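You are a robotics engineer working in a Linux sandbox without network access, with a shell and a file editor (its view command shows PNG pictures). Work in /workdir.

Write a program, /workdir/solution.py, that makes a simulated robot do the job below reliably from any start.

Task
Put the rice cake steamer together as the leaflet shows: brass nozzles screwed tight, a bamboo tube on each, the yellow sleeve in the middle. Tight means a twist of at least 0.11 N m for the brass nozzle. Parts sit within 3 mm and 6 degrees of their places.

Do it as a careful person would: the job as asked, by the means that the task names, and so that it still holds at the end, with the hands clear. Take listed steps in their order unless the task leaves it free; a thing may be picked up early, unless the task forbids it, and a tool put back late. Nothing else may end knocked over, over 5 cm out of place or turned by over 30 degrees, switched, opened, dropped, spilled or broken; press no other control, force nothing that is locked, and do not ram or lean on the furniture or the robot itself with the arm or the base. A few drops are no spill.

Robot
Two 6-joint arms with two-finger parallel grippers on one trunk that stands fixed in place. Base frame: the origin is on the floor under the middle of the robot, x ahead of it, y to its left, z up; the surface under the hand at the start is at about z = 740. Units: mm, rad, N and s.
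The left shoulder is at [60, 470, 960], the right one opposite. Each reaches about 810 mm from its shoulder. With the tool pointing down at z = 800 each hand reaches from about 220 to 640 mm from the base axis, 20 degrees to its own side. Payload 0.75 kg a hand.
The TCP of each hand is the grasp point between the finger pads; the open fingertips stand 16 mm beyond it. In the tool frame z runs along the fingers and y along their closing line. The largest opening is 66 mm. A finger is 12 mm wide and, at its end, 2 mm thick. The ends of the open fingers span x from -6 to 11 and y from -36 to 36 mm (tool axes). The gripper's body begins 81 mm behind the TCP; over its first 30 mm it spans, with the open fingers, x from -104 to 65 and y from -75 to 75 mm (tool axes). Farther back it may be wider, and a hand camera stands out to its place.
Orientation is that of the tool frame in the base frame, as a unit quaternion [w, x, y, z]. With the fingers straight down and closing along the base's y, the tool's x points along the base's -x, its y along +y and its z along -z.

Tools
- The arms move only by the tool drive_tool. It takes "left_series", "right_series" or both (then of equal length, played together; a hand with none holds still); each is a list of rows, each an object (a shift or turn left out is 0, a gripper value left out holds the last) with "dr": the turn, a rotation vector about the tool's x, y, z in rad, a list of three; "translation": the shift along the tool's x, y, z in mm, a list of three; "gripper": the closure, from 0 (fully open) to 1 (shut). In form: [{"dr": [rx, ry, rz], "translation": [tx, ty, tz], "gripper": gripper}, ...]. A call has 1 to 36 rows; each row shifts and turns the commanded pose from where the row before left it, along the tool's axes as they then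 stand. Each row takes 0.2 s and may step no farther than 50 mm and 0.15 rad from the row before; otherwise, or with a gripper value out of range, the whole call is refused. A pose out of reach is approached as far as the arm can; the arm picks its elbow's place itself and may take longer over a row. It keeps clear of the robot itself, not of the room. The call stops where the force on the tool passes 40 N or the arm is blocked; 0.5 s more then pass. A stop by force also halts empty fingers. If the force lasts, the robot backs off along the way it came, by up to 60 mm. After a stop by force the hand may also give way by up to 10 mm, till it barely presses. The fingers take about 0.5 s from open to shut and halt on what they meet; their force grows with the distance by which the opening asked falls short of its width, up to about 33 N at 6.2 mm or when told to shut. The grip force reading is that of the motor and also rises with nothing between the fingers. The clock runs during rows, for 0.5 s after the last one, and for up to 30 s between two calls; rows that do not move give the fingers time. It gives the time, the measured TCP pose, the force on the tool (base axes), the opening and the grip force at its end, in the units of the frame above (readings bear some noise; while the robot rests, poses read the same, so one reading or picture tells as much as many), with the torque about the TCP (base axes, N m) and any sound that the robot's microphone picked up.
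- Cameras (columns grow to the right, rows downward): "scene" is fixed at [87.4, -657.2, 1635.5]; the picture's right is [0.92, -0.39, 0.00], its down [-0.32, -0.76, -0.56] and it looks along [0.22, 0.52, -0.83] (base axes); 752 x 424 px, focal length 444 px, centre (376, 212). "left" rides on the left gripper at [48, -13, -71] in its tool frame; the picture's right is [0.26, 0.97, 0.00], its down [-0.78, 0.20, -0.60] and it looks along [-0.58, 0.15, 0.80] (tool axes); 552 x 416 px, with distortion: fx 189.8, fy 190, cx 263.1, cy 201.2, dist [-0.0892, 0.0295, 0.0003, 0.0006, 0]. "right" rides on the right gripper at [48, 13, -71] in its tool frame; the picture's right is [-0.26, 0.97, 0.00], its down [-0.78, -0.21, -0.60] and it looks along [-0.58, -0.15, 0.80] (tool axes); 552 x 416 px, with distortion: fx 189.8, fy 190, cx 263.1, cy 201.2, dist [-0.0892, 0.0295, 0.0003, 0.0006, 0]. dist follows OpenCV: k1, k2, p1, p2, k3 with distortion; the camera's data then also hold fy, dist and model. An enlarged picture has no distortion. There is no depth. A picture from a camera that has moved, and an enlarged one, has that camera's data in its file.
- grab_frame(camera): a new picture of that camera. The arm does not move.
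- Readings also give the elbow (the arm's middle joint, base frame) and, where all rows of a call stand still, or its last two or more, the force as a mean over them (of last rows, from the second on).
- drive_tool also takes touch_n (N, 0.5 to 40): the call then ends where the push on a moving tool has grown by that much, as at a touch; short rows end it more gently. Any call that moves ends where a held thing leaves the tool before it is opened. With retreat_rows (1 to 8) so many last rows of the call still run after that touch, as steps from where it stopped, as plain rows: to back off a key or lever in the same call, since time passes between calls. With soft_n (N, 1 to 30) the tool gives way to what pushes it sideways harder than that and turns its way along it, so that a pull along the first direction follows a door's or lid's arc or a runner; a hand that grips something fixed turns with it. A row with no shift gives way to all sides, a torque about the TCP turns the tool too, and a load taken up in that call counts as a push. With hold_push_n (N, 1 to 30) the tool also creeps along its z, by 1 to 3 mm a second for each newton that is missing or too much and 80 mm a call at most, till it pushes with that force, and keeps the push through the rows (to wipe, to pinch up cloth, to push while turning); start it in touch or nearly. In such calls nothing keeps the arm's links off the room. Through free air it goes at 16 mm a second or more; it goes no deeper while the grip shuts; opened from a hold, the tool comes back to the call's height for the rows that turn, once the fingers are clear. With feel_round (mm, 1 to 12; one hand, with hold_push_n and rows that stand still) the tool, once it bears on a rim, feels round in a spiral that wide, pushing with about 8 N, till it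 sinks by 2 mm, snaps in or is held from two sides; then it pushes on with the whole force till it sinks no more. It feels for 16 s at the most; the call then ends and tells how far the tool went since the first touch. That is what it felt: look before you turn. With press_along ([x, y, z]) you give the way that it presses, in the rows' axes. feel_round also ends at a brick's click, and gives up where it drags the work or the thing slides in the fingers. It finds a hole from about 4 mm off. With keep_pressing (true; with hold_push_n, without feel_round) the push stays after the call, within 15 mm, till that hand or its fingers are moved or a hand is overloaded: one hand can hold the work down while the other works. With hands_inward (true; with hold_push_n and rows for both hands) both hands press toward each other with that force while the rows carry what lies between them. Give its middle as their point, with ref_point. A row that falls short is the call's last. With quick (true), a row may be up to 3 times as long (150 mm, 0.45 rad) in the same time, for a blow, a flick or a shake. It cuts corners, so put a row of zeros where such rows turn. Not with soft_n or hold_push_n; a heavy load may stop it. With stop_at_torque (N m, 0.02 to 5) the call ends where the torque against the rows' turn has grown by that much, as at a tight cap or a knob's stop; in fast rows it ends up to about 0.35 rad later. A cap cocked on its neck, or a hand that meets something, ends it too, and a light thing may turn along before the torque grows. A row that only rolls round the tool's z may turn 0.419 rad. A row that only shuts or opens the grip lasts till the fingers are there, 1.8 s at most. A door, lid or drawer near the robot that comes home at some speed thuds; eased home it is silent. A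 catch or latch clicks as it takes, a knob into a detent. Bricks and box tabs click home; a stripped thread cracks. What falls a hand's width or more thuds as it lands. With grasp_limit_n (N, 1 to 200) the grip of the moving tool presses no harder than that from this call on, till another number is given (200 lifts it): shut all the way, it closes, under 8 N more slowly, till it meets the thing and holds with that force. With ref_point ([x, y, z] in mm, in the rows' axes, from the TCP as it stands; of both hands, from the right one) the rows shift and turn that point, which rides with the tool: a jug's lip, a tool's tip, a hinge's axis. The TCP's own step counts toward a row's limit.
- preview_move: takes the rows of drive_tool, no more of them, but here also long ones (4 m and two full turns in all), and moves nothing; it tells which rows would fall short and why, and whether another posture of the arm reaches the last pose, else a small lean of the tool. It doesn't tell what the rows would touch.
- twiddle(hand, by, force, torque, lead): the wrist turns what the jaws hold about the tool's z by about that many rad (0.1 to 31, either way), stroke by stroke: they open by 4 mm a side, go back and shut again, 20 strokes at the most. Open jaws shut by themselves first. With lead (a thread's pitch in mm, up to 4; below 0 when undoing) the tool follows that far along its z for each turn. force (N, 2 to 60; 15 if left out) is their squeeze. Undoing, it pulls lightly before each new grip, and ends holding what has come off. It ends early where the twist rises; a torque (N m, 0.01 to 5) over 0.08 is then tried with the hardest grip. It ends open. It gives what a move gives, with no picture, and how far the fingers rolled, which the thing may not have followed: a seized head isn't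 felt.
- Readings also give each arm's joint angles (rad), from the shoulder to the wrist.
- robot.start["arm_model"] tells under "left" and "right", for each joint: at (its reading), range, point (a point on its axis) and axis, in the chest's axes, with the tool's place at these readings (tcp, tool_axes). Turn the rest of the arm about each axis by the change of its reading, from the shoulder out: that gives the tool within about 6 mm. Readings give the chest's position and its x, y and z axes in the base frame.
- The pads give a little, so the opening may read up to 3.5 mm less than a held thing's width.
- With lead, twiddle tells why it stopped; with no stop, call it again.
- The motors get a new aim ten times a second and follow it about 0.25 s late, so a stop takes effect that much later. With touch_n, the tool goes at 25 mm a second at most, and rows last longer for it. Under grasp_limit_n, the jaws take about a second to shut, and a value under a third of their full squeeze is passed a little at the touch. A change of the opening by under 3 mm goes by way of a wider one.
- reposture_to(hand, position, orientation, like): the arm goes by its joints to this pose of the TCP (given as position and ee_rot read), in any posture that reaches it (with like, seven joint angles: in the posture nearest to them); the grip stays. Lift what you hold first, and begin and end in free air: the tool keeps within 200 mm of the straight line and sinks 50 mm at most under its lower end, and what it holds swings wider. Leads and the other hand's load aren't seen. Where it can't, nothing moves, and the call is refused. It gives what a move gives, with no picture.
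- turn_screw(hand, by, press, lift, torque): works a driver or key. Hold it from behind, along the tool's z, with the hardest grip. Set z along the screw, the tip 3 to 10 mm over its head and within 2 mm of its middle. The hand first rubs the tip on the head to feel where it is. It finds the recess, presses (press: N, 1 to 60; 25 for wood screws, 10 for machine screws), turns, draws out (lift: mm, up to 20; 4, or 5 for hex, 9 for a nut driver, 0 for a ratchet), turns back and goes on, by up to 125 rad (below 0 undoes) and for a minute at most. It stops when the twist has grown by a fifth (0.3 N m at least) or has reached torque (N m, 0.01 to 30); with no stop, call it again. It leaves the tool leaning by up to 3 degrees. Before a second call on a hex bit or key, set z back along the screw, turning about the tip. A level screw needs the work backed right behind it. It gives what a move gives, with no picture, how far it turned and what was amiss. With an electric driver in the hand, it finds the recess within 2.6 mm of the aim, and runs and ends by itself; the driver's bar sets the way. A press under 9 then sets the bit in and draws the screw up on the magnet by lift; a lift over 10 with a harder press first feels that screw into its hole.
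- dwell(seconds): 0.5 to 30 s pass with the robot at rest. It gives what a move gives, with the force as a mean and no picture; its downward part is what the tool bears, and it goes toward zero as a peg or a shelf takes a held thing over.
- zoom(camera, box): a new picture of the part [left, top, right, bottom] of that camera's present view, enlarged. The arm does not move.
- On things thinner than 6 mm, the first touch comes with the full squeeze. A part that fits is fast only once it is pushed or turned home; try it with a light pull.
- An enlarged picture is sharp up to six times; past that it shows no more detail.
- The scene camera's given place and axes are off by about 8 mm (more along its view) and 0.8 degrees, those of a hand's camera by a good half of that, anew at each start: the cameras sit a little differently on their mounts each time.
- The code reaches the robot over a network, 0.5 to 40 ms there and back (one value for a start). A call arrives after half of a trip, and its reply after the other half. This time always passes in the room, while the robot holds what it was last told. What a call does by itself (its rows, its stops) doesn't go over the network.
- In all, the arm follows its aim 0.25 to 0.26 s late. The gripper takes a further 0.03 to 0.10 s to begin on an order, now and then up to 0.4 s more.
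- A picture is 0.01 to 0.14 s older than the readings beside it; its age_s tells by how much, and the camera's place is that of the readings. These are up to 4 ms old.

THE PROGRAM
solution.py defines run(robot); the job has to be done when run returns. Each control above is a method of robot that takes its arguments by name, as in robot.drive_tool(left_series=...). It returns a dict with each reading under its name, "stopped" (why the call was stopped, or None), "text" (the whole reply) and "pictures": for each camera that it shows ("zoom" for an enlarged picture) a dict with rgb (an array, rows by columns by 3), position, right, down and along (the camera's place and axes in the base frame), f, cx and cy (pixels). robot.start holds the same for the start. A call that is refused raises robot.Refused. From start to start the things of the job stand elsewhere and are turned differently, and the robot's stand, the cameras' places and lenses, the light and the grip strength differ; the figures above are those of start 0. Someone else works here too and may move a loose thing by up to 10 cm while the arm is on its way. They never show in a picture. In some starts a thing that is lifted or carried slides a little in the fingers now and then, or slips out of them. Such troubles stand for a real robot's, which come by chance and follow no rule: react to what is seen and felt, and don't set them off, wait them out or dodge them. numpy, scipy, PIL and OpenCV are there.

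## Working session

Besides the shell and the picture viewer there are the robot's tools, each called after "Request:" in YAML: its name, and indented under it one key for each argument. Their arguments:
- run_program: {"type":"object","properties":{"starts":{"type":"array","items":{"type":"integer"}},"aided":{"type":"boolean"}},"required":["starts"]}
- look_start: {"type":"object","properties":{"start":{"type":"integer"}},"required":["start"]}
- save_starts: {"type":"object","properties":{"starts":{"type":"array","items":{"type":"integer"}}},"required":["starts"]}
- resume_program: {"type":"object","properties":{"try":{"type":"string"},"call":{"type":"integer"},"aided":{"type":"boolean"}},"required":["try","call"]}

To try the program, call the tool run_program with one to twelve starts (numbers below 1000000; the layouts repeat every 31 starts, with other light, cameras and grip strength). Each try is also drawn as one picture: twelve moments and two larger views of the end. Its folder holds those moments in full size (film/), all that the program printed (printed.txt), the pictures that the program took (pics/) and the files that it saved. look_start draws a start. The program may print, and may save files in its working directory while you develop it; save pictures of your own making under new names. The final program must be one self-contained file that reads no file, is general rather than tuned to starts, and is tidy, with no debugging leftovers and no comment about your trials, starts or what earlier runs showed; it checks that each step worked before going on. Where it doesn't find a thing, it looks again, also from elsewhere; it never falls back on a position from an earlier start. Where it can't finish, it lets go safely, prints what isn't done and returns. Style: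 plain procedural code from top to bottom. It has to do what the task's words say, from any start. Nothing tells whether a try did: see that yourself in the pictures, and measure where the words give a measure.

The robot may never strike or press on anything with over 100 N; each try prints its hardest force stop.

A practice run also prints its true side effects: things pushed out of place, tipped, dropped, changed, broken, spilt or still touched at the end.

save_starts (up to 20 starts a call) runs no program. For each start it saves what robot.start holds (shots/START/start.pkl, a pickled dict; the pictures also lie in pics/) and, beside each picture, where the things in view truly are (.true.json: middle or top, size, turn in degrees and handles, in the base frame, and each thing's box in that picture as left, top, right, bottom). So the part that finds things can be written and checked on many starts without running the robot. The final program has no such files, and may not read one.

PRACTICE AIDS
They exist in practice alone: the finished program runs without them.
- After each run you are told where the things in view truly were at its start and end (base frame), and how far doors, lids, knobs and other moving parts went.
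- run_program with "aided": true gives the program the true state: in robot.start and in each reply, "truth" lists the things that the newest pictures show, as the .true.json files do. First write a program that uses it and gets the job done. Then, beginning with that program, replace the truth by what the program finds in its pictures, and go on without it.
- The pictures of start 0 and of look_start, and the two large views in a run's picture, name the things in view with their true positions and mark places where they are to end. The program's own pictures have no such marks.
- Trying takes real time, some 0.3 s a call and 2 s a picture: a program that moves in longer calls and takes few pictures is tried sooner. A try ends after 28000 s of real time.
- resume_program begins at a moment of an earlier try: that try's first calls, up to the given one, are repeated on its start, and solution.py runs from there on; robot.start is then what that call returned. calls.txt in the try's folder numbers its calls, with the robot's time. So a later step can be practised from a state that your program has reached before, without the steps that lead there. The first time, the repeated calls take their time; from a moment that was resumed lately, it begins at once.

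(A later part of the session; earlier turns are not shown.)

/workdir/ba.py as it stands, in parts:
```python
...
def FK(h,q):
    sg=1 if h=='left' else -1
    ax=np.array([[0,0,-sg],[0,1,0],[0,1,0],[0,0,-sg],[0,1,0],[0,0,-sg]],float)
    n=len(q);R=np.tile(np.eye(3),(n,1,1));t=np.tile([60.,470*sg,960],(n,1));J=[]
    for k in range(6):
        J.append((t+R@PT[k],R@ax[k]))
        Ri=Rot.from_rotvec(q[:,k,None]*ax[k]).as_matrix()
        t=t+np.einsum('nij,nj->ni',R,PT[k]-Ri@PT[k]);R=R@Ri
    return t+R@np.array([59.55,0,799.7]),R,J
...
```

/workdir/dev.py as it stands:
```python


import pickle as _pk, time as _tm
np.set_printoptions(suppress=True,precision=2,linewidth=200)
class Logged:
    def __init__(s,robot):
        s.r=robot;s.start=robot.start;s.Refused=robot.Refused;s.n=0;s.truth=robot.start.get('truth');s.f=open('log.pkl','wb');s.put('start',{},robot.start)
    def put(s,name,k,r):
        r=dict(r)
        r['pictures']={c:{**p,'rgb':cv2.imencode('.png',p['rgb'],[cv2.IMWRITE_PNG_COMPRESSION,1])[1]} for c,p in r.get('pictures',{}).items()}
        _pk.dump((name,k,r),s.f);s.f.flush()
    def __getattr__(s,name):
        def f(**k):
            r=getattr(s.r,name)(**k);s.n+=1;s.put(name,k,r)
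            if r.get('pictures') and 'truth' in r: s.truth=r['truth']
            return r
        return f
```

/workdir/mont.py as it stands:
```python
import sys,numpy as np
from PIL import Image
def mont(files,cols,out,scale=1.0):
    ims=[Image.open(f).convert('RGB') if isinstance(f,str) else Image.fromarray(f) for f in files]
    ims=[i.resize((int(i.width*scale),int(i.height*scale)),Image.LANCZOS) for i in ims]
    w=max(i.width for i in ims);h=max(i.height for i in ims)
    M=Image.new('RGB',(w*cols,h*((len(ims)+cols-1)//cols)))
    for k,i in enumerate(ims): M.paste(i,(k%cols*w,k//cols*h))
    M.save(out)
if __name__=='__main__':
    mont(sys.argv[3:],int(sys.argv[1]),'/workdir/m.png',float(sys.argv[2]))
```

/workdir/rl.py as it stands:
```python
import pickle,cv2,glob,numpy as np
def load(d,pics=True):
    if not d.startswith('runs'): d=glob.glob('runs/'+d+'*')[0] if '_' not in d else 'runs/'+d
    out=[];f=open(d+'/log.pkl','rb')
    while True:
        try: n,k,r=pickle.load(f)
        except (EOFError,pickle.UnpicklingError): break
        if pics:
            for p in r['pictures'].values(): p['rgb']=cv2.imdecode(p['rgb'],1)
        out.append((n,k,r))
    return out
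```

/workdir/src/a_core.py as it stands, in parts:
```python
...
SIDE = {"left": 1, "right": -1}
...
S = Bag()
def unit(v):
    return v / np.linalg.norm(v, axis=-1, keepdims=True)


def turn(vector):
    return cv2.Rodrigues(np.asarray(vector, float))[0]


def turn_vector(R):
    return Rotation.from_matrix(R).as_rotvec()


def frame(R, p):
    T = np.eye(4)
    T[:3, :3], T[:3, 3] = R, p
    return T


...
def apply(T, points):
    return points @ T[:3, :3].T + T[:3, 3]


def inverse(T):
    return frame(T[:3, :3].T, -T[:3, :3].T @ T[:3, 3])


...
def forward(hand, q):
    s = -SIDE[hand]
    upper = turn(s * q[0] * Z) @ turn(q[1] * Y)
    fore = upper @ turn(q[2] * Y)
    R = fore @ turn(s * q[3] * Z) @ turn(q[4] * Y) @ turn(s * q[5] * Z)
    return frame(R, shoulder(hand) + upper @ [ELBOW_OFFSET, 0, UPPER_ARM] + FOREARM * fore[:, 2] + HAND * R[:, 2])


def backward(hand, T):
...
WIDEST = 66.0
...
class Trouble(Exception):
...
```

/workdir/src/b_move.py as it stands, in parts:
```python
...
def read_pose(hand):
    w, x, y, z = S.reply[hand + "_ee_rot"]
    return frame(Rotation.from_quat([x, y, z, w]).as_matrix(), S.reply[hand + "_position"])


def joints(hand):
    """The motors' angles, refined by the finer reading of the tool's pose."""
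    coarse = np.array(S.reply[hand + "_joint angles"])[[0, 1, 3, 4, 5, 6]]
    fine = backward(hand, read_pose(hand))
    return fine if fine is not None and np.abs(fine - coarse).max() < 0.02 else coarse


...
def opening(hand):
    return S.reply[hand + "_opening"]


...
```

```bash
cd /workdir; sed -i 's/JOINT_BAND = .*/JOINT_BAND = np.array([0.0013, 0.0105, 0.0033, 0.003, 0.0015, 0.0015])/' src/a_core.py
cat > src/c_see.py <<'E'


# ---------------------------------------------------------------- pictures, outlines and fits

def make_view(picture, camera, hand, width):
    """A picture with its camera's true pose and its colour gradients."""
    rgb = picture["rgb"]
    soft = np.log(cv2.GaussianBlur(rgb.astype(np.float32), (0, 0), 0.8) + 30)
    gx, gy = (cv2.Sobel(soft, cv2.CV_32F, a, 1 - a, scale=0.125) for a in (1, 0))
    k1, k2, p1, p2 = np.array(picture.get("dist", np.zeros(5)), float)[:4]
    grain = np.percentile(np.linalg.norm(gx[::3, ::3], axis=2), 30)
    return Bag(rgb=rgb, gx=gx, gy=gy, hand=hand, width=width, camera=camera, lens=(k1, k2, p1, p2),
               f=np.array([picture["f"], picture.get("fy", picture["f"])]),
               centre=np.array([picture["cx"], picture["cy"]]), faint=max(0.012, 3.5 * grain),
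               usable=np.ones(rgb.shape[:2], bool))


def project(view, points):
    """Pixels and depths of points. What lies outside of the lens's field gets a pixel off the picture."""
    v = (points - view.camera[:3, 3]) @ view.camera[:3, :3]
    depth = np.maximum(v[..., 2], 1e-3)
    x, y = np.clip(v[..., 0] / depth, -2.3, 2.3), np.clip(v[..., 1] / depth, -2.3, 2.3)
    k1, k2, p1, p2 = view.lens
    r = x * x + y * y
    bulge = 1 + r * (k1 + k2 * r)
    pixels = np.stack([x * bulge + 2 * p1 * x * y + p2 * (r + 2 * x * x),
                       y * bulge + p1 * (r + 2 * y * y) + 2 * p2 * x * y], -1)
    return pixels * view.f + view.centre, depth


def lookup(image, pixels, outside=0):
    u, v = np.rint(pixels[..., 0]).astype(int), np.rint(pixels[..., 1]).astype(int)
    inside = (u >= 2) & (v >= 2) & (u < image.shape[1] - 2) & (v < image.shape[0] - 2)
    values = image[np.where(inside, v, 0), np.where(inside, u, 0)]
    values[~inside] = outside
    return values


def loop(half_x, half_y, radius, z, x=0.0, y=0.0, spacing=2.5):
    """Points and tangents round a level rectangle with round corners."""
    a = np.linspace(0, 2 * np.pi, max(24, 4 * int(np.pi * radius / spacing / 2)), endpoint=False) + 0.01
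    c, s = np.cos(a), np.sin(a)
    parts = [np.c_[x + np.sign(c) * (half_x - radius) + radius * c,
                   y + np.sign(s) * (half_y - radius) + radius * s, z + 0 * a, -s, c, 0 * a]]
    for sign in (1, -1):
        if half_x > radius:
            parts.append(stroke([x - half_x + radius, y + sign * half_y, z], [x + half_x - radius, y + sign * half_y, z], 4))
        if half_y > radius:
            parts.append(stroke([x + sign * half_x, y - half_y + radius, z], [x + sign * half_x, y + half_y - radius, z], 4))
    return np.vstack(parts)


def ring(radius, z, x=0.0, y=0.0):
    return loop(radius, radius, radius, z, x, y)


def stroke(a, b, spacing=2.5):
    a, b = np.array(a, float), np.array(b, float)
    n = max(2, int(np.linalg.norm(b - a) / spacing))
    return np.c_[a + (b - a) * ((np.arange(n)[:, None] + 0.5) / n), np.tile(unit(b - a), (n, 1))]


def shape(lines=(), rods=(), blocks=(), slabs=()):
    """Edges (lines), upright cylinders (x, y, radius, foot, top) and boxes (low, high corner).

    Rods and blocks show their silhouettes and hide what is behind them; slabs only hide."""
    return Bag(lines=list(lines), rods=list(rods), blocks=list(blocks), slabs=list(slabs))


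def hidden(form, eye, points):
    """Which points the form's solids hide from the eye; all in the form's frame."""
    d = points - eye
    d = np.where(np.abs(d) < 1e-9, 1e-9, d)
    out = np.zeros(len(points), bool)
    for low, high in form.blocks + form.slabs:
        a, b = (np.add(low, 0.3) - eye) / d, (np.subtract(high, 0.3) - eye) / d
        near, far = np.minimum(a, b).max(1), np.maximum(a, b).min(1)
        out |= (near < far) & (near < 1) & (far > 0)
    for x, y, radius, foot, top in form.rods:
        e = eye[:2] - [x, y]
        flat = (d[:, :2] ** 2).sum(1)
        mid = -(d[:, :2] @ e) / flat
        half = np.sqrt(np.maximum(mid**2 - (e @ e - (radius - 0.3) ** 2) / flat, 0))
        a, b = (foot + 0.3 - eye[2]) / d[:, 2], (top - 0.3 - eye[2]) / d[:, 2]
        near, far = np.maximum(mid - half, np.minimum(a, b)), np.minimum(mid + half, np.maximum(a, b))
        out |= (near < far) & (near < 1) & (far > 0)
    return out


def outline(form, eye):
    """Points and tangents of the edges that an eye sees; all in the form's frame."""
    parts = list(form.lines)
    for x, y, radius, foot, top in form.rods:
        e = eye[:2] - [x, y]
        if np.linalg.norm(e) > radius + 1:
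            for sign in (1, -1):
                a = np.arctan2(e[1], e[0]) + sign * np.arccos(radius / np.linalg.norm(e))
                p = [x + radius * np.cos(a), y + radius * np.sin(a)]
                parts.append(stroke([*p, foot], [*p, top], 3.5))
    for low, high in form.blocks:
        faces = [(low, np.less(eye, low)), (high, np.greater(eye, high))]
        for k in range(3):
            i, j = (k + 1) % 3, (k + 2) % 3
            for at_i, shows_i in faces:
                for at_j, shows_j in faces:
                    if shows_i[i] != shows_j[j]:
                        a, b = np.zeros(3), np.zeros(3)
                        a[[i, j, k]], b[[i, j, k]] = (at_i[i], at_j[j], low[k] + 1), (at_i[i], at_j[j], high[k] - 1)
                        parts.append(stroke(a, b))
    edges = np.vstack(parts)
    return edges[~hidden(form, eye, edges[:, :3])]


def visible_edges(view, form, T, others):
    eye = view.camera[:3, 3]
    edges = outline(form, apply(inverse(T), eye))
    points, tangents = apply(T, edges[:, :3]), edges[:, 3:] @ T[:3, :3].T
    shown = lookup(view.usable, project(view, points)[0], False)
    for other in others:
        back = inverse(other.pose)
        shown &= ~hidden(other.form, apply(back, eye), apply(back, points))
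    return points[shown], tangents[shown]


def match_edges(view, points, tangents, reach):
    """For each point: how far the picture's edge lies beside it (mm), how clear it is, and
    how that distance changes as the point moves."""
    pixels, depth = project(view, points)
    slope = np.stack([project(view, points + 0.1 * e)[0] - pixels for e in np.eye(3)], -1) / 0.1
    along = unit(np.einsum("nij,nj->ni", slope, tangents) + 1e-9)
    across = np.c_[-along[:, 1], along[:, 0]]
    pull = np.einsum("ni,nij->nj", across, slope)
    scale = np.linalg.norm(pull, axis=1)
    span = np.maximum(reach * scale, 1.6)
    steps = np.arange(-np.ceil(min(span.max(), 60)) - 1, np.ceil(min(span.max(), 60)) + 1.1, 0.7)
    steps -= steps.mean()
    at = (pixels[:, None] + steps[:, None] * across[:, None]).astype(np.float32)
    gx, gy = (cv2.remap(g, at, None, cv2.INTER_LINEAR) for g in (view.gx, view.gy))
    a, b = across[:, :1, None], across[:, 1:, None]
    crossing = np.linalg.norm(gx * a + gy * b, axis=2)
    strength = (crossing - 1.5 * np.linalg.norm(gy * a - gx * b, axis=2)) * lookup(view.usable, at, False)
    left, mid, right = crossing[:, :-2], crossing[:, 1:-1], crossing[:, 2:]
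    strength, steps = strength[:, 1:-1], steps[1:-1]
    peaks = (mid >= left) & (mid > right) & (strength > 0.5 * view.faint)
    clear = strength / (np.abs(strength) + view.faint)
    merit = peaks * clear * np.exp(-0.7 * (steps / span[:, None]) ** 2) * (np.abs(steps) <= span[:, None])
    n, best = np.arange(len(points)), merit.argmax(1)
    fine = 0.35 * (right - left)[n, best] / np.maximum((2 * mid - left - right)[n, best], 1e-9)
    found = merit[n, best] > 0
    return np.where(found, steps[best] + fine, 0) / scale, found * clear[n, best], pull / scale[:, None], scale


def fit(views, form, T, shift=(5, 5, 5), tilt=(0, 0, 0), reaches=(4, 3, 2, 1.2, 1.0), others=(), prior=None):
    """Move a pose till the form's outline lies on the pictures' edges.

    shift (mm) and tilt (degrees) tell how far it may be from the prior, along the base's axes.
    Gives the pose, the share of the outline that matches, and the number of points on it."""
    prior = T if prior is None else prior
    firm = 1 / (np.r_[shift, np.radians(tilt)] + 1e-5) ** 2
    share, count = 0.0, 0
    for reach in reaches:
        found = []
        for view in views:
            points, tangents = visible_edges(view, form, T, others)
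            if len(points) >= 8:
                off, clear, pull, scale = match_edges(view, points, tangents, reach)
                found.append(np.c_[off, clear, scale, pull, np.cross(points - T[:3, 3], pull)])
        if not found:
            return T, 0.0, 0
        found = np.vstack(found)
        off, clear, scale, J = found[:, 0], found[:, 1], found[:, 2], found[:, 3:]
        spread = np.hypot(0.3, 0.4 / scale)
        away = np.r_[T[:3, 3] - prior[:3, 3], turn_vector(T[:3, :3] @ prior[:3, :3].T)]
        step = np.zeros(6)
        for loose in (0.6 * reach, 0.4 * reach, 0.25 * reach, 0.25 * reach):
            w = clear / (1 + ((off - J @ step) / np.maximum(loose, spread)) ** 2) ** 2 / spread**2 / 6
            step = np.linalg.solve(J.T @ (J * w[:, None]) + np.diag(firm), J.T @ (w * off) - firm * away)
        T = frame(turn(step[3:]) @ T[:3, :3], T[:3, 3] + step[:3])
        share, count = np.mean(clear * np.exp(-0.5 * ((off - J @ step) / (1.3 * spread)) ** 2)), len(off)
    return T, share, count
E
cat > off.py <<'E'
import glob,json,pickle,sys,time
for _f in sorted(glob.glob('/workdir/src/*.py')): exec(compile(open(_f).read(),_f,'exec'))
from rl import load
from mont import mont
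np.set_printoptions(suppress=True,precision=2,linewidth=200)
def given(c): return frame(Rotation.from_matrix(np.array([c['right'],c['down'],c['along']]).T).as_matrix(),c['position'])
def draw(view,items,k=1.0,others=(),gam=1):
    a=cv2.resize((255*(view.rgb/255)**gam).astype(np.uint8),None,fx=k,fy=k,interpolation=cv2.INTER_CUBIC)
    a[cv2.resize(view.usable.astype(np.uint8),a.shape[1::-1])==0]//=2
    for form,T in items:
        p,t=visible_edges(view,form,T,others)
        for u in project(view,p)[0]: cv2.circle(a,tuple(int(v*16) for v in (u+.5)*k-.5),14,(255,0,255),-1,cv2.LINE_AA,4)
    return a
def truth(s):
    th={}
    for c in ['scene','left','right']:
        for t in json.load(open(f'/workdir/shots/{s}/pics/000_{c}.true.json'))['things']: th[(t['name'],tuple(t['centre']))]=t
    return list(th.values())
E
cat > t_fing.py <<'E'
exec(open('off.py').read())
from scipy.optimize import least_squares
# shape: edges for +y finger, y measured from the half opening
def fshape(p,w):
    A0,A1,C0,C1=np.array([p[0],0,16.]),np.array([p[1],p[2],-40.]),np.array([p[3],p[4],16.]),np.array([p[5],p[6],-30.])
    T0=np.array([p[3],p[7],16.])
    ls=[]
    for s in(1,-1):
        f=lambda q:np.array([q[0],s*(q[1]+w/2),q[2]])
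        for a,b,n in((A0,A1,24),(C0,C1,20),(A0,T0,6)):
            t=np.linspace(.06 if n>6 else .2,1 if n>6 else .8,n)[:,None];ls.append(np.c_[f(a)+t*(f(b)-f(a)),np.tile(unit(f(b)-f(a)),(n,1))])
    return np.vstack(ls)
cams=[]
for d in sorted(glob.glob('runs/007*'))+['runs/006_start1']:
    L=load(d)
    for h in SIDE:
        vs=[];Ms=[]
        for n,k,r in L:
            if h+'_opening' in r: S.reply=r
            if n=='grab_frame' and k['camera']==h:
                c=r['pictures'][h];vs.append((opening(h),c));Ms.append(inverse(read_pose(h))@given(c))
        M=frame(Rotation.from_matrix([m[:3,:3] for m in Ms]).mean().as_matrix(),np.mean(Ms,0)[:3,3])
        comp=dict(vs[0][1]);comp['rgb']=np.percentile(np.array([c['rgb'] for w,c in vs[:8]]),70,axis=0).astype(np.uint8)
        cams.append(Bag(name=d[5:]+h,M=M,views=[make_view(comp,M,h,66.)]+[make_view(c,M,h,w) for w,c in vs[-3:-1]],x=np.zeros(6)))
p=np.array([-3,-17,4,8,1.5,24,14,0.5])
def cam(c,x): return frame(turn(np.radians(x[3:]))@c.M[:3,:3],c.M[:3,3]+x[:3])
def coarse(c,p):
    v=c.views[0];g=cv2.GaussianBlur(np.log(v.rgb.mean(2)+20).astype(np.float32),(0,0),1.5)
    E=fshape(p,66.)[:,:3];best=[]
    inn=np.tile(np.vstack([np.tile([1,0,0],(24,1)),np.tile([-1,0,0],(20,1)),np.tile([0,0,-1],(6,1))]),(2,1))*1.5
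    G=np.stack(np.meshgrid(np.arange(-10,10.1,1),np.arange(-10,10.1,1),np.arange(-24,24.1,2)),-1).reshape(-1,3)@c.M[:3,:3].T
    v.camera=c.M
    sc=(lookup(g,project(v,E-inn-G[:,None])[0])-lookup(g,project(v,E+inn-G[:,None])[0])).clip(-1,0.8).mean(1)
    return G[sc.argmax()]
for c in cams: c.x[:3]=coarse(c,p)
for it,reach in enumerate((4,4,3,3,2,2,1.5,1,1)):
    tg=[]
    for c in cams:
        for v in c.views:
            v.camera=cam(c,c.x);E=fshape(p,v.width)
            off,clear,pull,scale=match_edges(v,E[:,:3],E[:,3:],reach)
            q=E[:,:3]+pull*off[:,None];al=unit(project(v,E[:,:3]+.1*E[:,3:])[0]-project(v,E[:,:3])[0])
            tg.append((project(v,q)[0],np.c_[-al[:,1],al[:,0]],clear))
    def res(z):
        out=[];i=0
        for j,c in enumerate(cams):
            x=z[8+6*j:14+6*j]
            for v in c.views:
                v.camera=cam(c,x);u,n,w=tg[i];i+=1
                r=((project(v,fshape(z[:8],v.width)[:,:3])[0]-u)*n).sum(1)*w;out.append(np.sign(r)*np.sqrt(np.log1p((r/.4/reach)**2))*reach*.6)
            out.append(np.r_[x[:3]@c.M[:3,:3]/[3,3,7],x[3:]/0.35])
        return np.concatenate(out)
    z=np.r_[p,np.concatenate([c.x for c in cams])]
    s=least_squares(res,z,max_nfev=4);z=s.x;p=z[:8]
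    for j,c in enumerate(cams): c.x=z[8+6*j:14+6*j]
    print(p,s.cost)
for c in cams: print(c.name,c.x[:3]@c.M[:3,:3],c.x[3:],c.M[:3,3])
print(np.mean([c.x for c in cams],0))
ims=[]
for c in cams[:3]:
    for v in c.views[::2]:
        v.camera=cam(c,c.x);ims.append(draw(v,[(shape([fshape(p,v.width)]),np.eye(4))],2,gam=.6)[220:700,200:900])
mont(ims[:4],2,'m.png')
E
time python3 t_fing.py
```

```text
[ -2.08 -23.73   6.21   7.45   2.12  17.09  22.74   0.33] 1164.9630166675552
[ -1.78 -23.38   6.16   7.36   2.21  16.48  22.58   0.28] 623.4680676573801
[ -1.78 -23.32   6.14   7.35   2.22  16.53  22.49   0.27] 470.92770735261985
[ -1.77 -23.3    6.13   7.36   2.22  16.53  22.49   0.27] 471.16937846433166
[ -1.77 -23.21   6.1    7.36   2.21  16.54  22.46   0.28] 346.7005025139041
[ -1.78 -23.21   6.09   7.36   2.2   16.54  22.46   0.28] 341.87332231844596
[ -1.79 -23.16   6.06   7.36   2.21  16.54  22.47   0.27] 271.33788376623346
[ -1.8  -23.06   6.02   7.36   2.21  16.55  22.44   0.26] 207.25184348753262
[ -1.81 -23.05   6.01   7.36   2.2   16.54  22.44   0.26] 208.34239477746746
007_start13left [ 2.71 -3.98  6.29] [-0.4   0.17 -0.65] [ 48.02 -12.22 -70.64]
007_start13right [-5.31 -1.06 -5.95] [ 0.34 -0.1  -0.45] [ 48.49  12.88 -70.74]
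007_start3left [-2.32  1.6   0.38] [-0.49  0.16 -0.45] [ 48.45 -12.36 -70.71]
007_start3right [1.43 0.34 4.91] [-0.39 -0.33 -0.04] [ 48.45  12.54 -70.69]
007_start4left [ 0.04 -1.1  -8.01] [-0.27 -0.14 -0.1 ] [ 48.45 -13.14 -70.67]
007_start4right [ 2.19 -2.05  1.37] [0.48 0.1  0.12] [ 47.75  12.38 -70.67]
007_start6left [ 3.26  0.28 -9.58] [-0.5  -0.38 -0.06] [ 48.23 -13.12 -70.79]
007_start6right [ 1.17 -1.71  2.23] [-0.5   0.    0.14] [ 47.83  12.59 -70.66]
007_start8left [ 0.61  2.57 -3.32] [-0.42  0.21 -0.17] [ 47.6  -12.34 -70.49]
007_start8right [-1.96  1.27 -8.12] [ 0.6   0.06 -0.34] [ 48.23  13.2  -70.73]
007_start9left [4.8  4.1  0.34] [-0.35  0.12 -0.02] [ 47.47 -12.77 -70.58]
007_start9right [-4.03  0.94 -3.73] [ 0.07 -0.09  0.17] [ 47.94  13.1  -70.66]
006_start1left [-2.9   1.78 -1.93] [ 0.   -0.22 -0.1 ] [ 47.5  -12.65 -70.55]
006_start1right [ 2.44  4.16 -2.48] [-0.27  0.4   0.37] [ 48.02  13.16 -70.69]
[ 0.93  0.15 -1.89 -0.15 -0.   -0.11]
real	2m22.829s
user	2m16.866s
sys	0m8.047s
```

View /workdir/m.png

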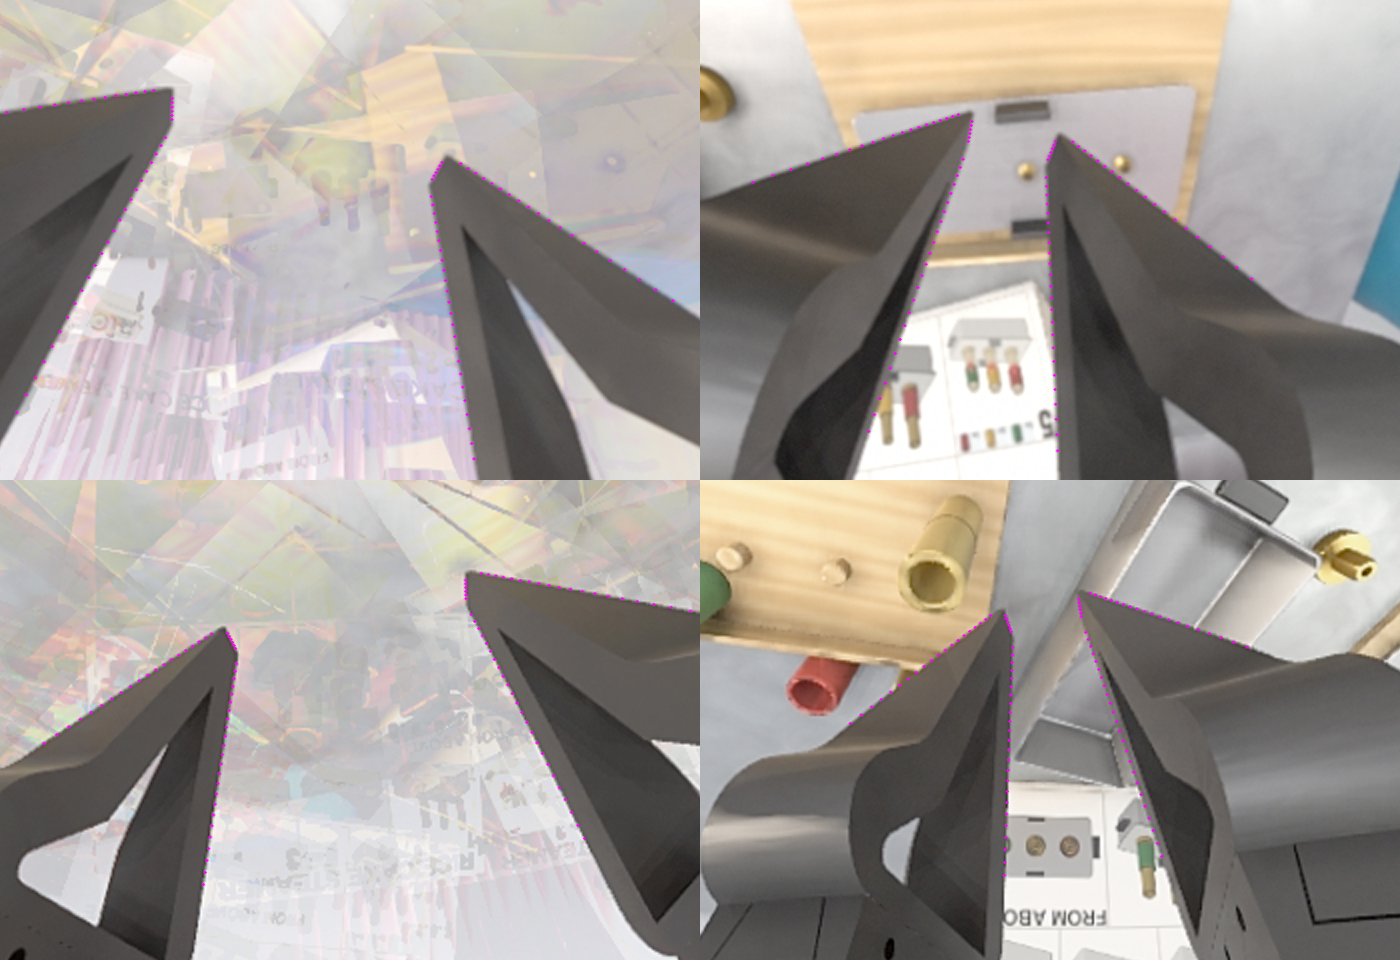

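```bash
cd /workdir; cat > src/d_calib.py <<'E'


# ---------------------------------------------------------------- where the cameras and the hands truly are

def given_pose(picture):
    axes = np.array([picture["right"], picture["down"], picture["along"]], float).T
    return frame(Rotation.from_matrix(axes).as_matrix(), picture["position"])


def finger_points(points, side, width):
    return (np.array(points, float) + [0, width / 2, 0]) * [1, side, 1]


def finger_edges(width):
    return [stroke(*finger_points(edge, side, width), 1.5) for side in (1, -1) for edge in FINGER_EDGES]


def mask_fingers(view, mount):
    seen_from_tool = Bag(**{**vars(view), "camera": mount})
    mask = np.zeros(view.usable.shape, np.uint8)
    for side in (1, -1):
        for hull in FINGER_HULLS:
            corners = finger_points(hull, side, view.width)
            shares = np.linspace(0, 1, 5)[:, None, None, None]
            cloud = (corners + shares * (corners[:, None] - corners)).reshape(-1, 3)
            cv2.fillConvexPoly(mask, cv2.convexHull(np.rint(project(seen_from_tool, cloud)[0]).astype(np.int32)), 1)
    margin = 2 * int(view.f[0] / 70) + 1
    view.usable = cv2.dilate(mask, np.ones((margin, margin), np.uint8)) == 0


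def place_view(view):
    """Give a view its camera's true pose, from the motors' angles and what the calibration knows."""
    arm = S.arm[view.hand]
    view.camera = forward(view.hand, view.joints + arm.offsets) @ arm.mount


def hand_view(hand, picture):
    view = make_view(picture, None, hand, opening(hand))
    view.joints = backward(hand, given_pose(picture) @ inverse(S.arm[hand].given_mount))
    if view.joints is None or np.abs(view.joints - joints(hand)).max() > 0.03:
        view.joints = joints(hand)
    place_view(view)
    mask_fingers(view, S.arm[hand].mount)
    return view


def find_mount(hand, pictures, nominal):
    """The camera's pose on the hand, from the open fingers: they alone stay put in all pictures."""
    steady = np.percentile(np.array([p["rgb"] for p in pictures]), 70, axis=0).astype(np.uint8)
    view = make_view({**pictures[0], "rgb": steady}, nominal, hand, WIDEST)
    light = cv2.GaussianBlur(np.log(steady.mean(2, dtype=np.float32) + 20), (0, 0), 1.5)
    edges = finger_edges(WIDEST)
    inward = np.vstack([np.tile(d, (len(e), 1)) for e, d in zip(edges, [X, -X, -Z] * 2)])[::2] * 1.5
    points = np.vstack(edges)[::2, :3]
    across = np.arange(-14, 14.1, 1.0)
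    best, offset = -np.inf, None
    for along in np.arange(-26, 26.1, 2.0):
        shifts = np.stack(np.meshgrid(across, across, [along]), -1).reshape(-1, 1, 3) @ nominal[:3, :3].T
        outer, inner = (lookup(light, project(view, points + s * inward - shifts)[0]) for s in (-1, 1))
        contrast = (outer - inner).clip(-1, 0.8).mean(1)
        if contrast.max() > best:
            best, offset = contrast.max(), shifts[contrast.argmax(), 0]
    place = nominal[:3, 3]
    fingers = shape([e - np.r_[place + offset, 0, 0, 0] for e in edges])
    T, share, _ = fit([view], fingers, frame(np.eye(3), place), (8, 8, 8), (0.35,) * 3, (3, 2, 1.5, 1, 0.7, 0.7))
    if share < 0.4:
        raise Trouble(f"the {hand} camera doesn't show its fingers clearly")
    return frame(np.eye(3), place + offset) @ inverse(T) @ nominal


def rays(view, pixels):
    K = np.array([[view.f[0], 0, view.centre[0]], [0, view.f[1], view.centre[1]], [0, 0, 1]])
    flat = cv2.undistortPointsIter(np.array(pixels, float)[:, None], K, np.array(view.lens), None, None, (3, 40, 1e-9))
    return np.c_[flat[:, 0], np.ones(len(flat))]


def tie_points(views):
    """Spots that show in three or more views: rows of (spot, view, ray in the camera's axes)."""
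    sift, matcher, found, root = cv2.SIFT_create(1500, contrastThreshold=0.01), cv2.BFMatcher(), [], {}
    for view in views:
        free = cv2.erode(view.usable.astype(np.uint8), np.ones((7, 7), np.uint8))
        keys, looks = sift.detectAndCompute(cv2.cvtColor(view.rgb, cv2.COLOR_RGB2GRAY), free)
        looks = np.sqrt(looks / looks.sum(1, keepdims=True))
        found.append((rays(view, [k.pt for k in keys]), looks))

    def leader(key):
        while root.setdefault(key, key) != key:
            key = root[key]
        return key

    for i, a in enumerate(views):
        for j, b in enumerate(views[:i]):
            base = b.camera[:3, 3] - a.camera[:3, 3]
            if np.linalg.norm(base) > 400:
                continue
            pairs = np.array([(m.queryIdx, m.trainIdx) for m, n in matcher.knnMatch(found[i][1], found[j][1], k=2)
                              if m.distance < 0.78 * n.distance], int).reshape(-1, 2)
            u, v = found[i][0][pairs[:, 0]], found[j][0][pairs[:, 1]]
            fair = np.abs((unit(np.cross(base, u @ a.camera[:3, :3].T)) * unit(v @ b.camera[:3, :3].T)).sum(1)) < 0.25
            if fair.sum() < 12:
                continue
            agree = cv2.findEssentialMat(u[fair, :2], v[fair, :2], np.eye(3), cv2.RANSAC, 0.999, 0.9 / a.f[0])[1]
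            if agree is not None and agree.sum() >= 12:
                for m, n in pairs[fair][agree[:, 0] > 0]:
                    root[leader((i, m))] = leader((j, n))
    tracks = {}
    for key in list(root):
        tracks.setdefault(leader(key), []).append(key)
    tracks = [t for t in tracks.values() if len({i for i, _ in t}) == len(t) >= 3]
    return np.array([(k, i, *unit(found[i][0][m])) for k, track in enumerate(tracks) for i, m in track])


def triangulate(ties, cameras, weights):
    """The spots, and for each sighting its miss (rad) and its distance."""
    spot, T = ties[:, 0].astype(int), cameras[ties[:, 1].astype(int)]
    d = np.einsum("nij,nj->ni", T[:, :3, :3], ties[:, 2:])
    A = (np.eye(3) - d[:, :, None] * d[:, None, :]) * weights[:, None, None]
    rows = np.c_[A.reshape(-1, 9), np.einsum("nij,nj->ni", A, T[:, :3, 3])]
    sums = np.stack([np.bincount(spot, column) for column in rows.T], 1)
    spots = np.linalg.solve(sums[:, :9].reshape(-1, 3, 3) + 1e-9 * np.eye(3), sums[:, 9:, None])[..., 0]
    v = spots[spot] - T[:, :3, 3]
    return spots, np.cross(unit(v), d), np.linalg.norm(v, axis=1)


def calibrate(views):
    """Find the joints' offsets that make all views agree. Gives the well-seen spots of the room."""
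    ties = tie_points(views)
    if len(ties) < 150:
        raise Trouble("the pictures have too little in common to calibrate the arms")
    spread = np.tile(np.r_[np.radians([0.4, 0.7, 1.0, 2.5, 2.5, 2.5]), [0.4] * 3, np.radians([0.25] * 3)], 2)

    def arms(x):
        return {hand: (y[:6], frame(turn(y[9:]) @ S.arm[hand].mount[:3, :3], S.arm[hand].mount[:3, 3] + y[6:9]))
                for hand, y in zip(SIDE, (x * spread).reshape(2, -1))}

    def solve(x, weights):
        a = arms(x)
        return triangulate(ties, np.array([forward(v.hand, v.joints + a[v.hand][0]) @ a[v.hand][1] for v in views]), weights)

    x, trust, near = np.zeros(len(spread)), np.ones(len(ties)), 1.0
    for _ in range(14):
        spots, miss, distance = solve(x, trust * near)
        miss = np.linalg.norm(miss, axis=1)
        trust, near = 1 / (1 + (miss / max(0.002, 1.5 * np.median(miss))) ** 2), (300 / distance.clip(100, 3000)) ** 2
        r = [(solve(x + 1e-3 * e, trust * near)[1] * np.sqrt(trust)[:, None]).ravel() / 0.012
             for e in np.vstack([0 * x, np.eye(len(x))])]
        J = (np.array(r[1:]) - r[0]).T / 1e-3
        x -= np.linalg.solve(J.T @ J + np.eye(len(x)), J.T @ r[0] + x)
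    for hand, (offsets, mount) in arms(x).items():
        S.arm[hand].offsets, S.arm[hand].mount = offsets, mount
    for view in views:
        place_view(view)
    S.dbg = (x * spread, np.median(miss) * 190, len(ties))
    return spots[np.bincount(ties[:, 0].astype(int), miss > 0.006) == 0]
E
cat >> src/a_core.py <<'E'


# One finger in the tool's axes, y counted from half of the opening: three edges, and solids that cover it.
FINGER_EDGES = [[(-3.0, 0.3, 13), (-23.05, 6.0, -40)], [(7.9, 3.4, 13.3), (16.54, 22.44, -30)],
                [(-0.3, 0.05, 16), (5.9, 0.2, 16)]]
FINGER_HULLS = [[(-1.8, 0, 16), (7.4, 0.2, 16), (7.4, 2.2, 16), (16.5, 22.4, -30), (19, 7, -45), (-30, 7.5, -56), (-20, 30, -45)],
                [(16.5, 8, -30), (20, 22, -33), (20, 44, -37), (24, 44, -48), (24, 8, -48), (-30, 7.5, -56),
                 (-30, 7, -85), (10, 7, -80), (10, 50, -75)]]
E
cat >> off.py <<'E'
def surveyed(d,n=8,cal=True):
    L=load(d);S.arm={};S.reply=L[0][2];raw={h:[] for h in SIDE}
    for nm,k,r in L:
        if 'left_opening' in r: S.reply=r
        if nm=='grab_frame' and k['camera'] in SIDE: raw[k['camera']].append((S.reply,r['pictures'][k['camera']]))
    views=[];more=[]
    for h in SIDE:
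        Ms=[]
        for S.reply,c in raw[h][:n]: Ms.append(inverse(read_pose(h))@given_pose(c))
        M=frame(Rotation.from_matrix([m[:3,:3] for m in Ms]).mean().as_matrix(),np.mean(Ms,0)[:3,3])
        S.arm[h]=Bag(offsets=np.zeros(6),given_mount=M,mount=find_mount(h,[c for _,c in raw[h][:n]],M))
        for i,(S.reply,c) in enumerate(raw[h]): (views if i<n else more).append(hand_view(h,c))
    spots=calibrate(views) if cal else None
    for v in more: place_view(v)
    return views,more,spots
E
cat > t_c.py <<'E'
exec(open('off.py').read())
for d in sorted(glob.glob('runs/007*'))+['runs/006_start1']:
    t=time.time();views,more,spots=surveyed(d)
    x,m,n=S.dbg;x=x.reshape(2,-1);print(d,round(m,2),n,len(spots),round(time.time()-t))
    for y in x: print('   ',np.degrees(y[:6]),y[6:9],np.degrees(y[9:]))
    for v in views+more: del v.gx,v.gy
    pickle.dump((S.arm,views,more,spots),open('cal%s.pkl'%d.split('start')[1],'wb'))
def dr(v):
    a=(255*(v.rgb/255)**.6).astype(np.uint8);e=cv2.Canny(v.usable.astype(np.uint8)*255,50,100)>0;a[e]=(255,0,0);return a
mont([dr(v) for v in more[8:11]+more[-3:]],3,'m.png')
E
time python3 t_c.py
```

```text
runs/007_start13 0.18 716 161 18
    [-0.05 -0.11  0.2  -0.7   1.12 -1.92] [ 0.05  0.03 -0.02] [-0.22 -0.03  0.01]
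    [-0.42  0.04 -0.04  2.02  1.69  0.42] [-0.02 -0.01  0.  ] [-0.02 -0.04  0.01]
runs/007_start3 0.22 997 194 15
    [-0.64  0.2  -0.38  2.15  0.91 -1.66] [-0.05  0.05  0.02] [-0.09  0.05  0.  ]
    [ 0.46 -0.51  0.52 -1.76 -0.52 -0.03] [ 0.09  0.03 -0.04] [-0.08 -0.08 -0.  ]
runs/007_start4 0.18 780 164 20
    [-0.3  -0.25 -0.16  1.49 -0.34 -2.28] [ 0.01  0.01 -0.02] [-0.03 -0.09  0.02]
    [-0.25 -0.1  -0.27  0.04  1.   -1.15] [ 0.02 -0.03 -0.01] [ 0.21  0.01 -0.  ]
runs/007_start6 0.22 933 185 15
    [-0.86  0.32 -0.2   3.84 -0.64  0.96] [-0.04  0.07  0.01] [-0.18 -0.14 -0.03]
    [ 0.03 -0.5   0.54  0.33 -1.26 -2.36] [ 0.1  -0.01 -0.06] [ 0.01 -0.07 -0.01]
runs/007_start8 0.34 805 130 16
    [-1.43  0.14 -0.51  7.35 -0.67  1.78] [-0.05  0.11  0.  ] [-0.19 -0.1  -0.05]
    [-0.45 -0.56  0.7  -0.23 -0.21  2.56] [ 0.17 -0.07 -0.1 ] [0.21 0.02 0.07]
runs/007_start9 0.16 1232 276 15
    [-0.12  0.08 -0.39 -0.2   0.75  5.19] [-0.04 -0.    0.  ] [ 0.07 -0.02 -0.05]
    [ 0.18  0.02 -0.31 -0.52 -0.2   7.14] [ 0.04  0.03 -0.02] [-0.01 -0.07  0.06]
runs/006_start1 0.19 1142 233 16
    [-0.03 -0.27  0.45  0.34 -0.12 -0.84] [ 0.05  0.   -0.03] [ 0.06 -0.13  0.  ]
    [-0.63  0.02  0.05  2.74  0.1   0.91] [-0.05 -0.04  0.02] [-0.09  0.13  0.02]
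real	1m57.198s
user	2m8.082s
sys	0m7.421s
```

View /workdir/m.png

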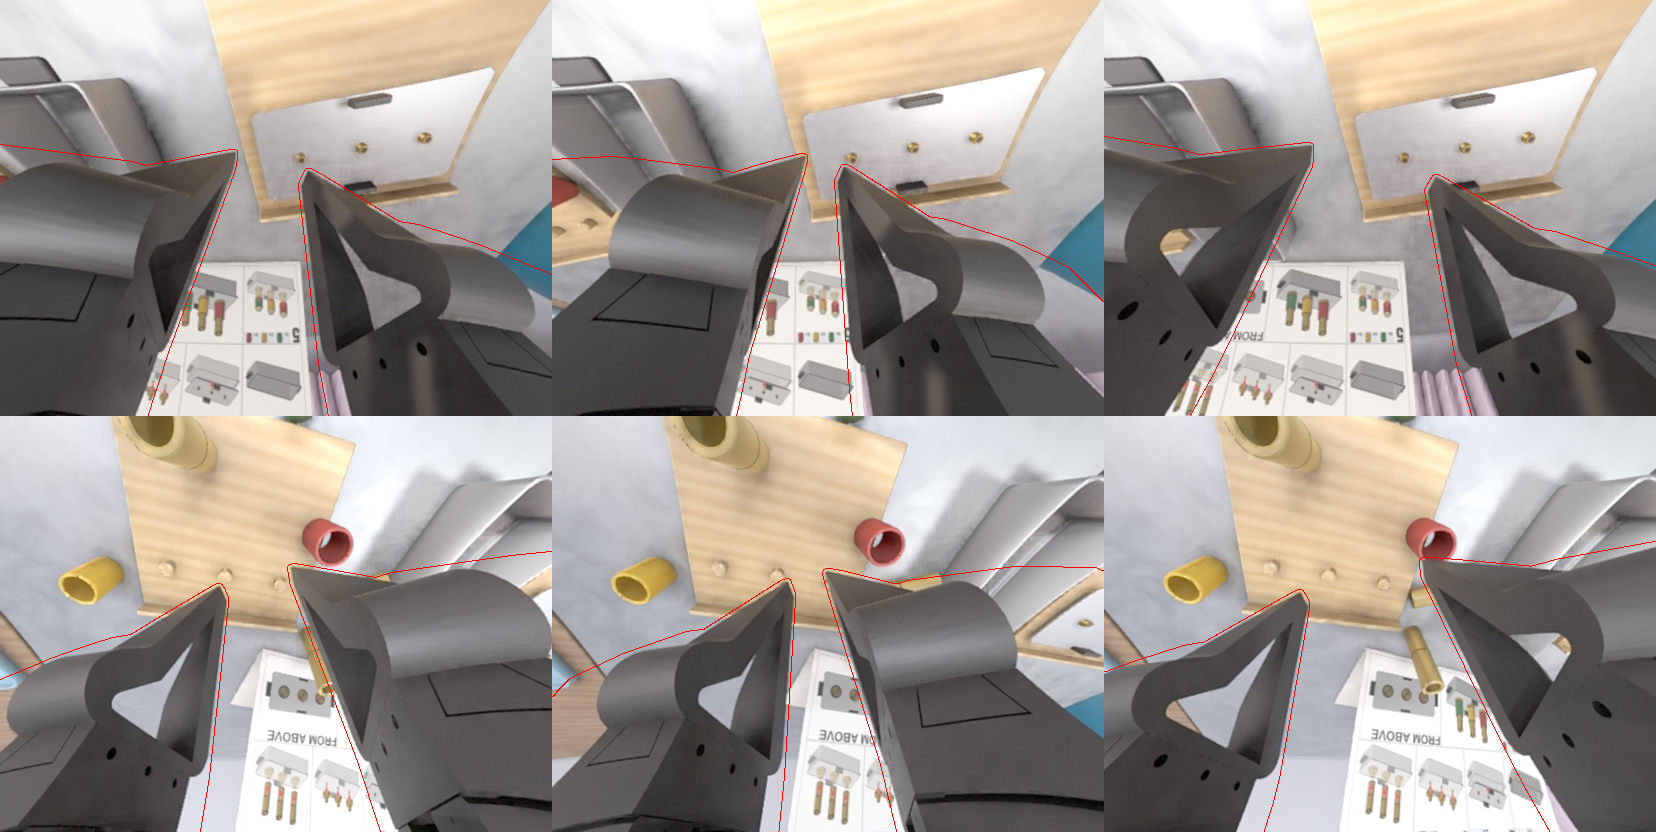

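```bash
cd /workdir && ls && wc -l src/*.py dev.py exp.py off.py rl.py
```

```text
ba.py
base.py
cal1.pkl
cal13.pkl
cal3.pkl
cal4.pkl
cal6.pkl
cal8.pkl
cal9.pkl
dev.py
exp.py
kin.py
m.png
m0.png
m1.png
mont.py
obs0.pkl
obs10.pkl
off.py
pics
rl.py
runs
sfm.py
shots
solution.py
src
start0
t_c.py
t_f.py
t_fing.py
t_j.py
t_mont.py
t_tab.py
   95 src/a_core.py
  138 src/b_move.py
  180 src/c_see.py
  154 src/d_calib.py
   17 dev.py
   23 exp.py
   33 off.py
   11 rl.py
  651 total
```

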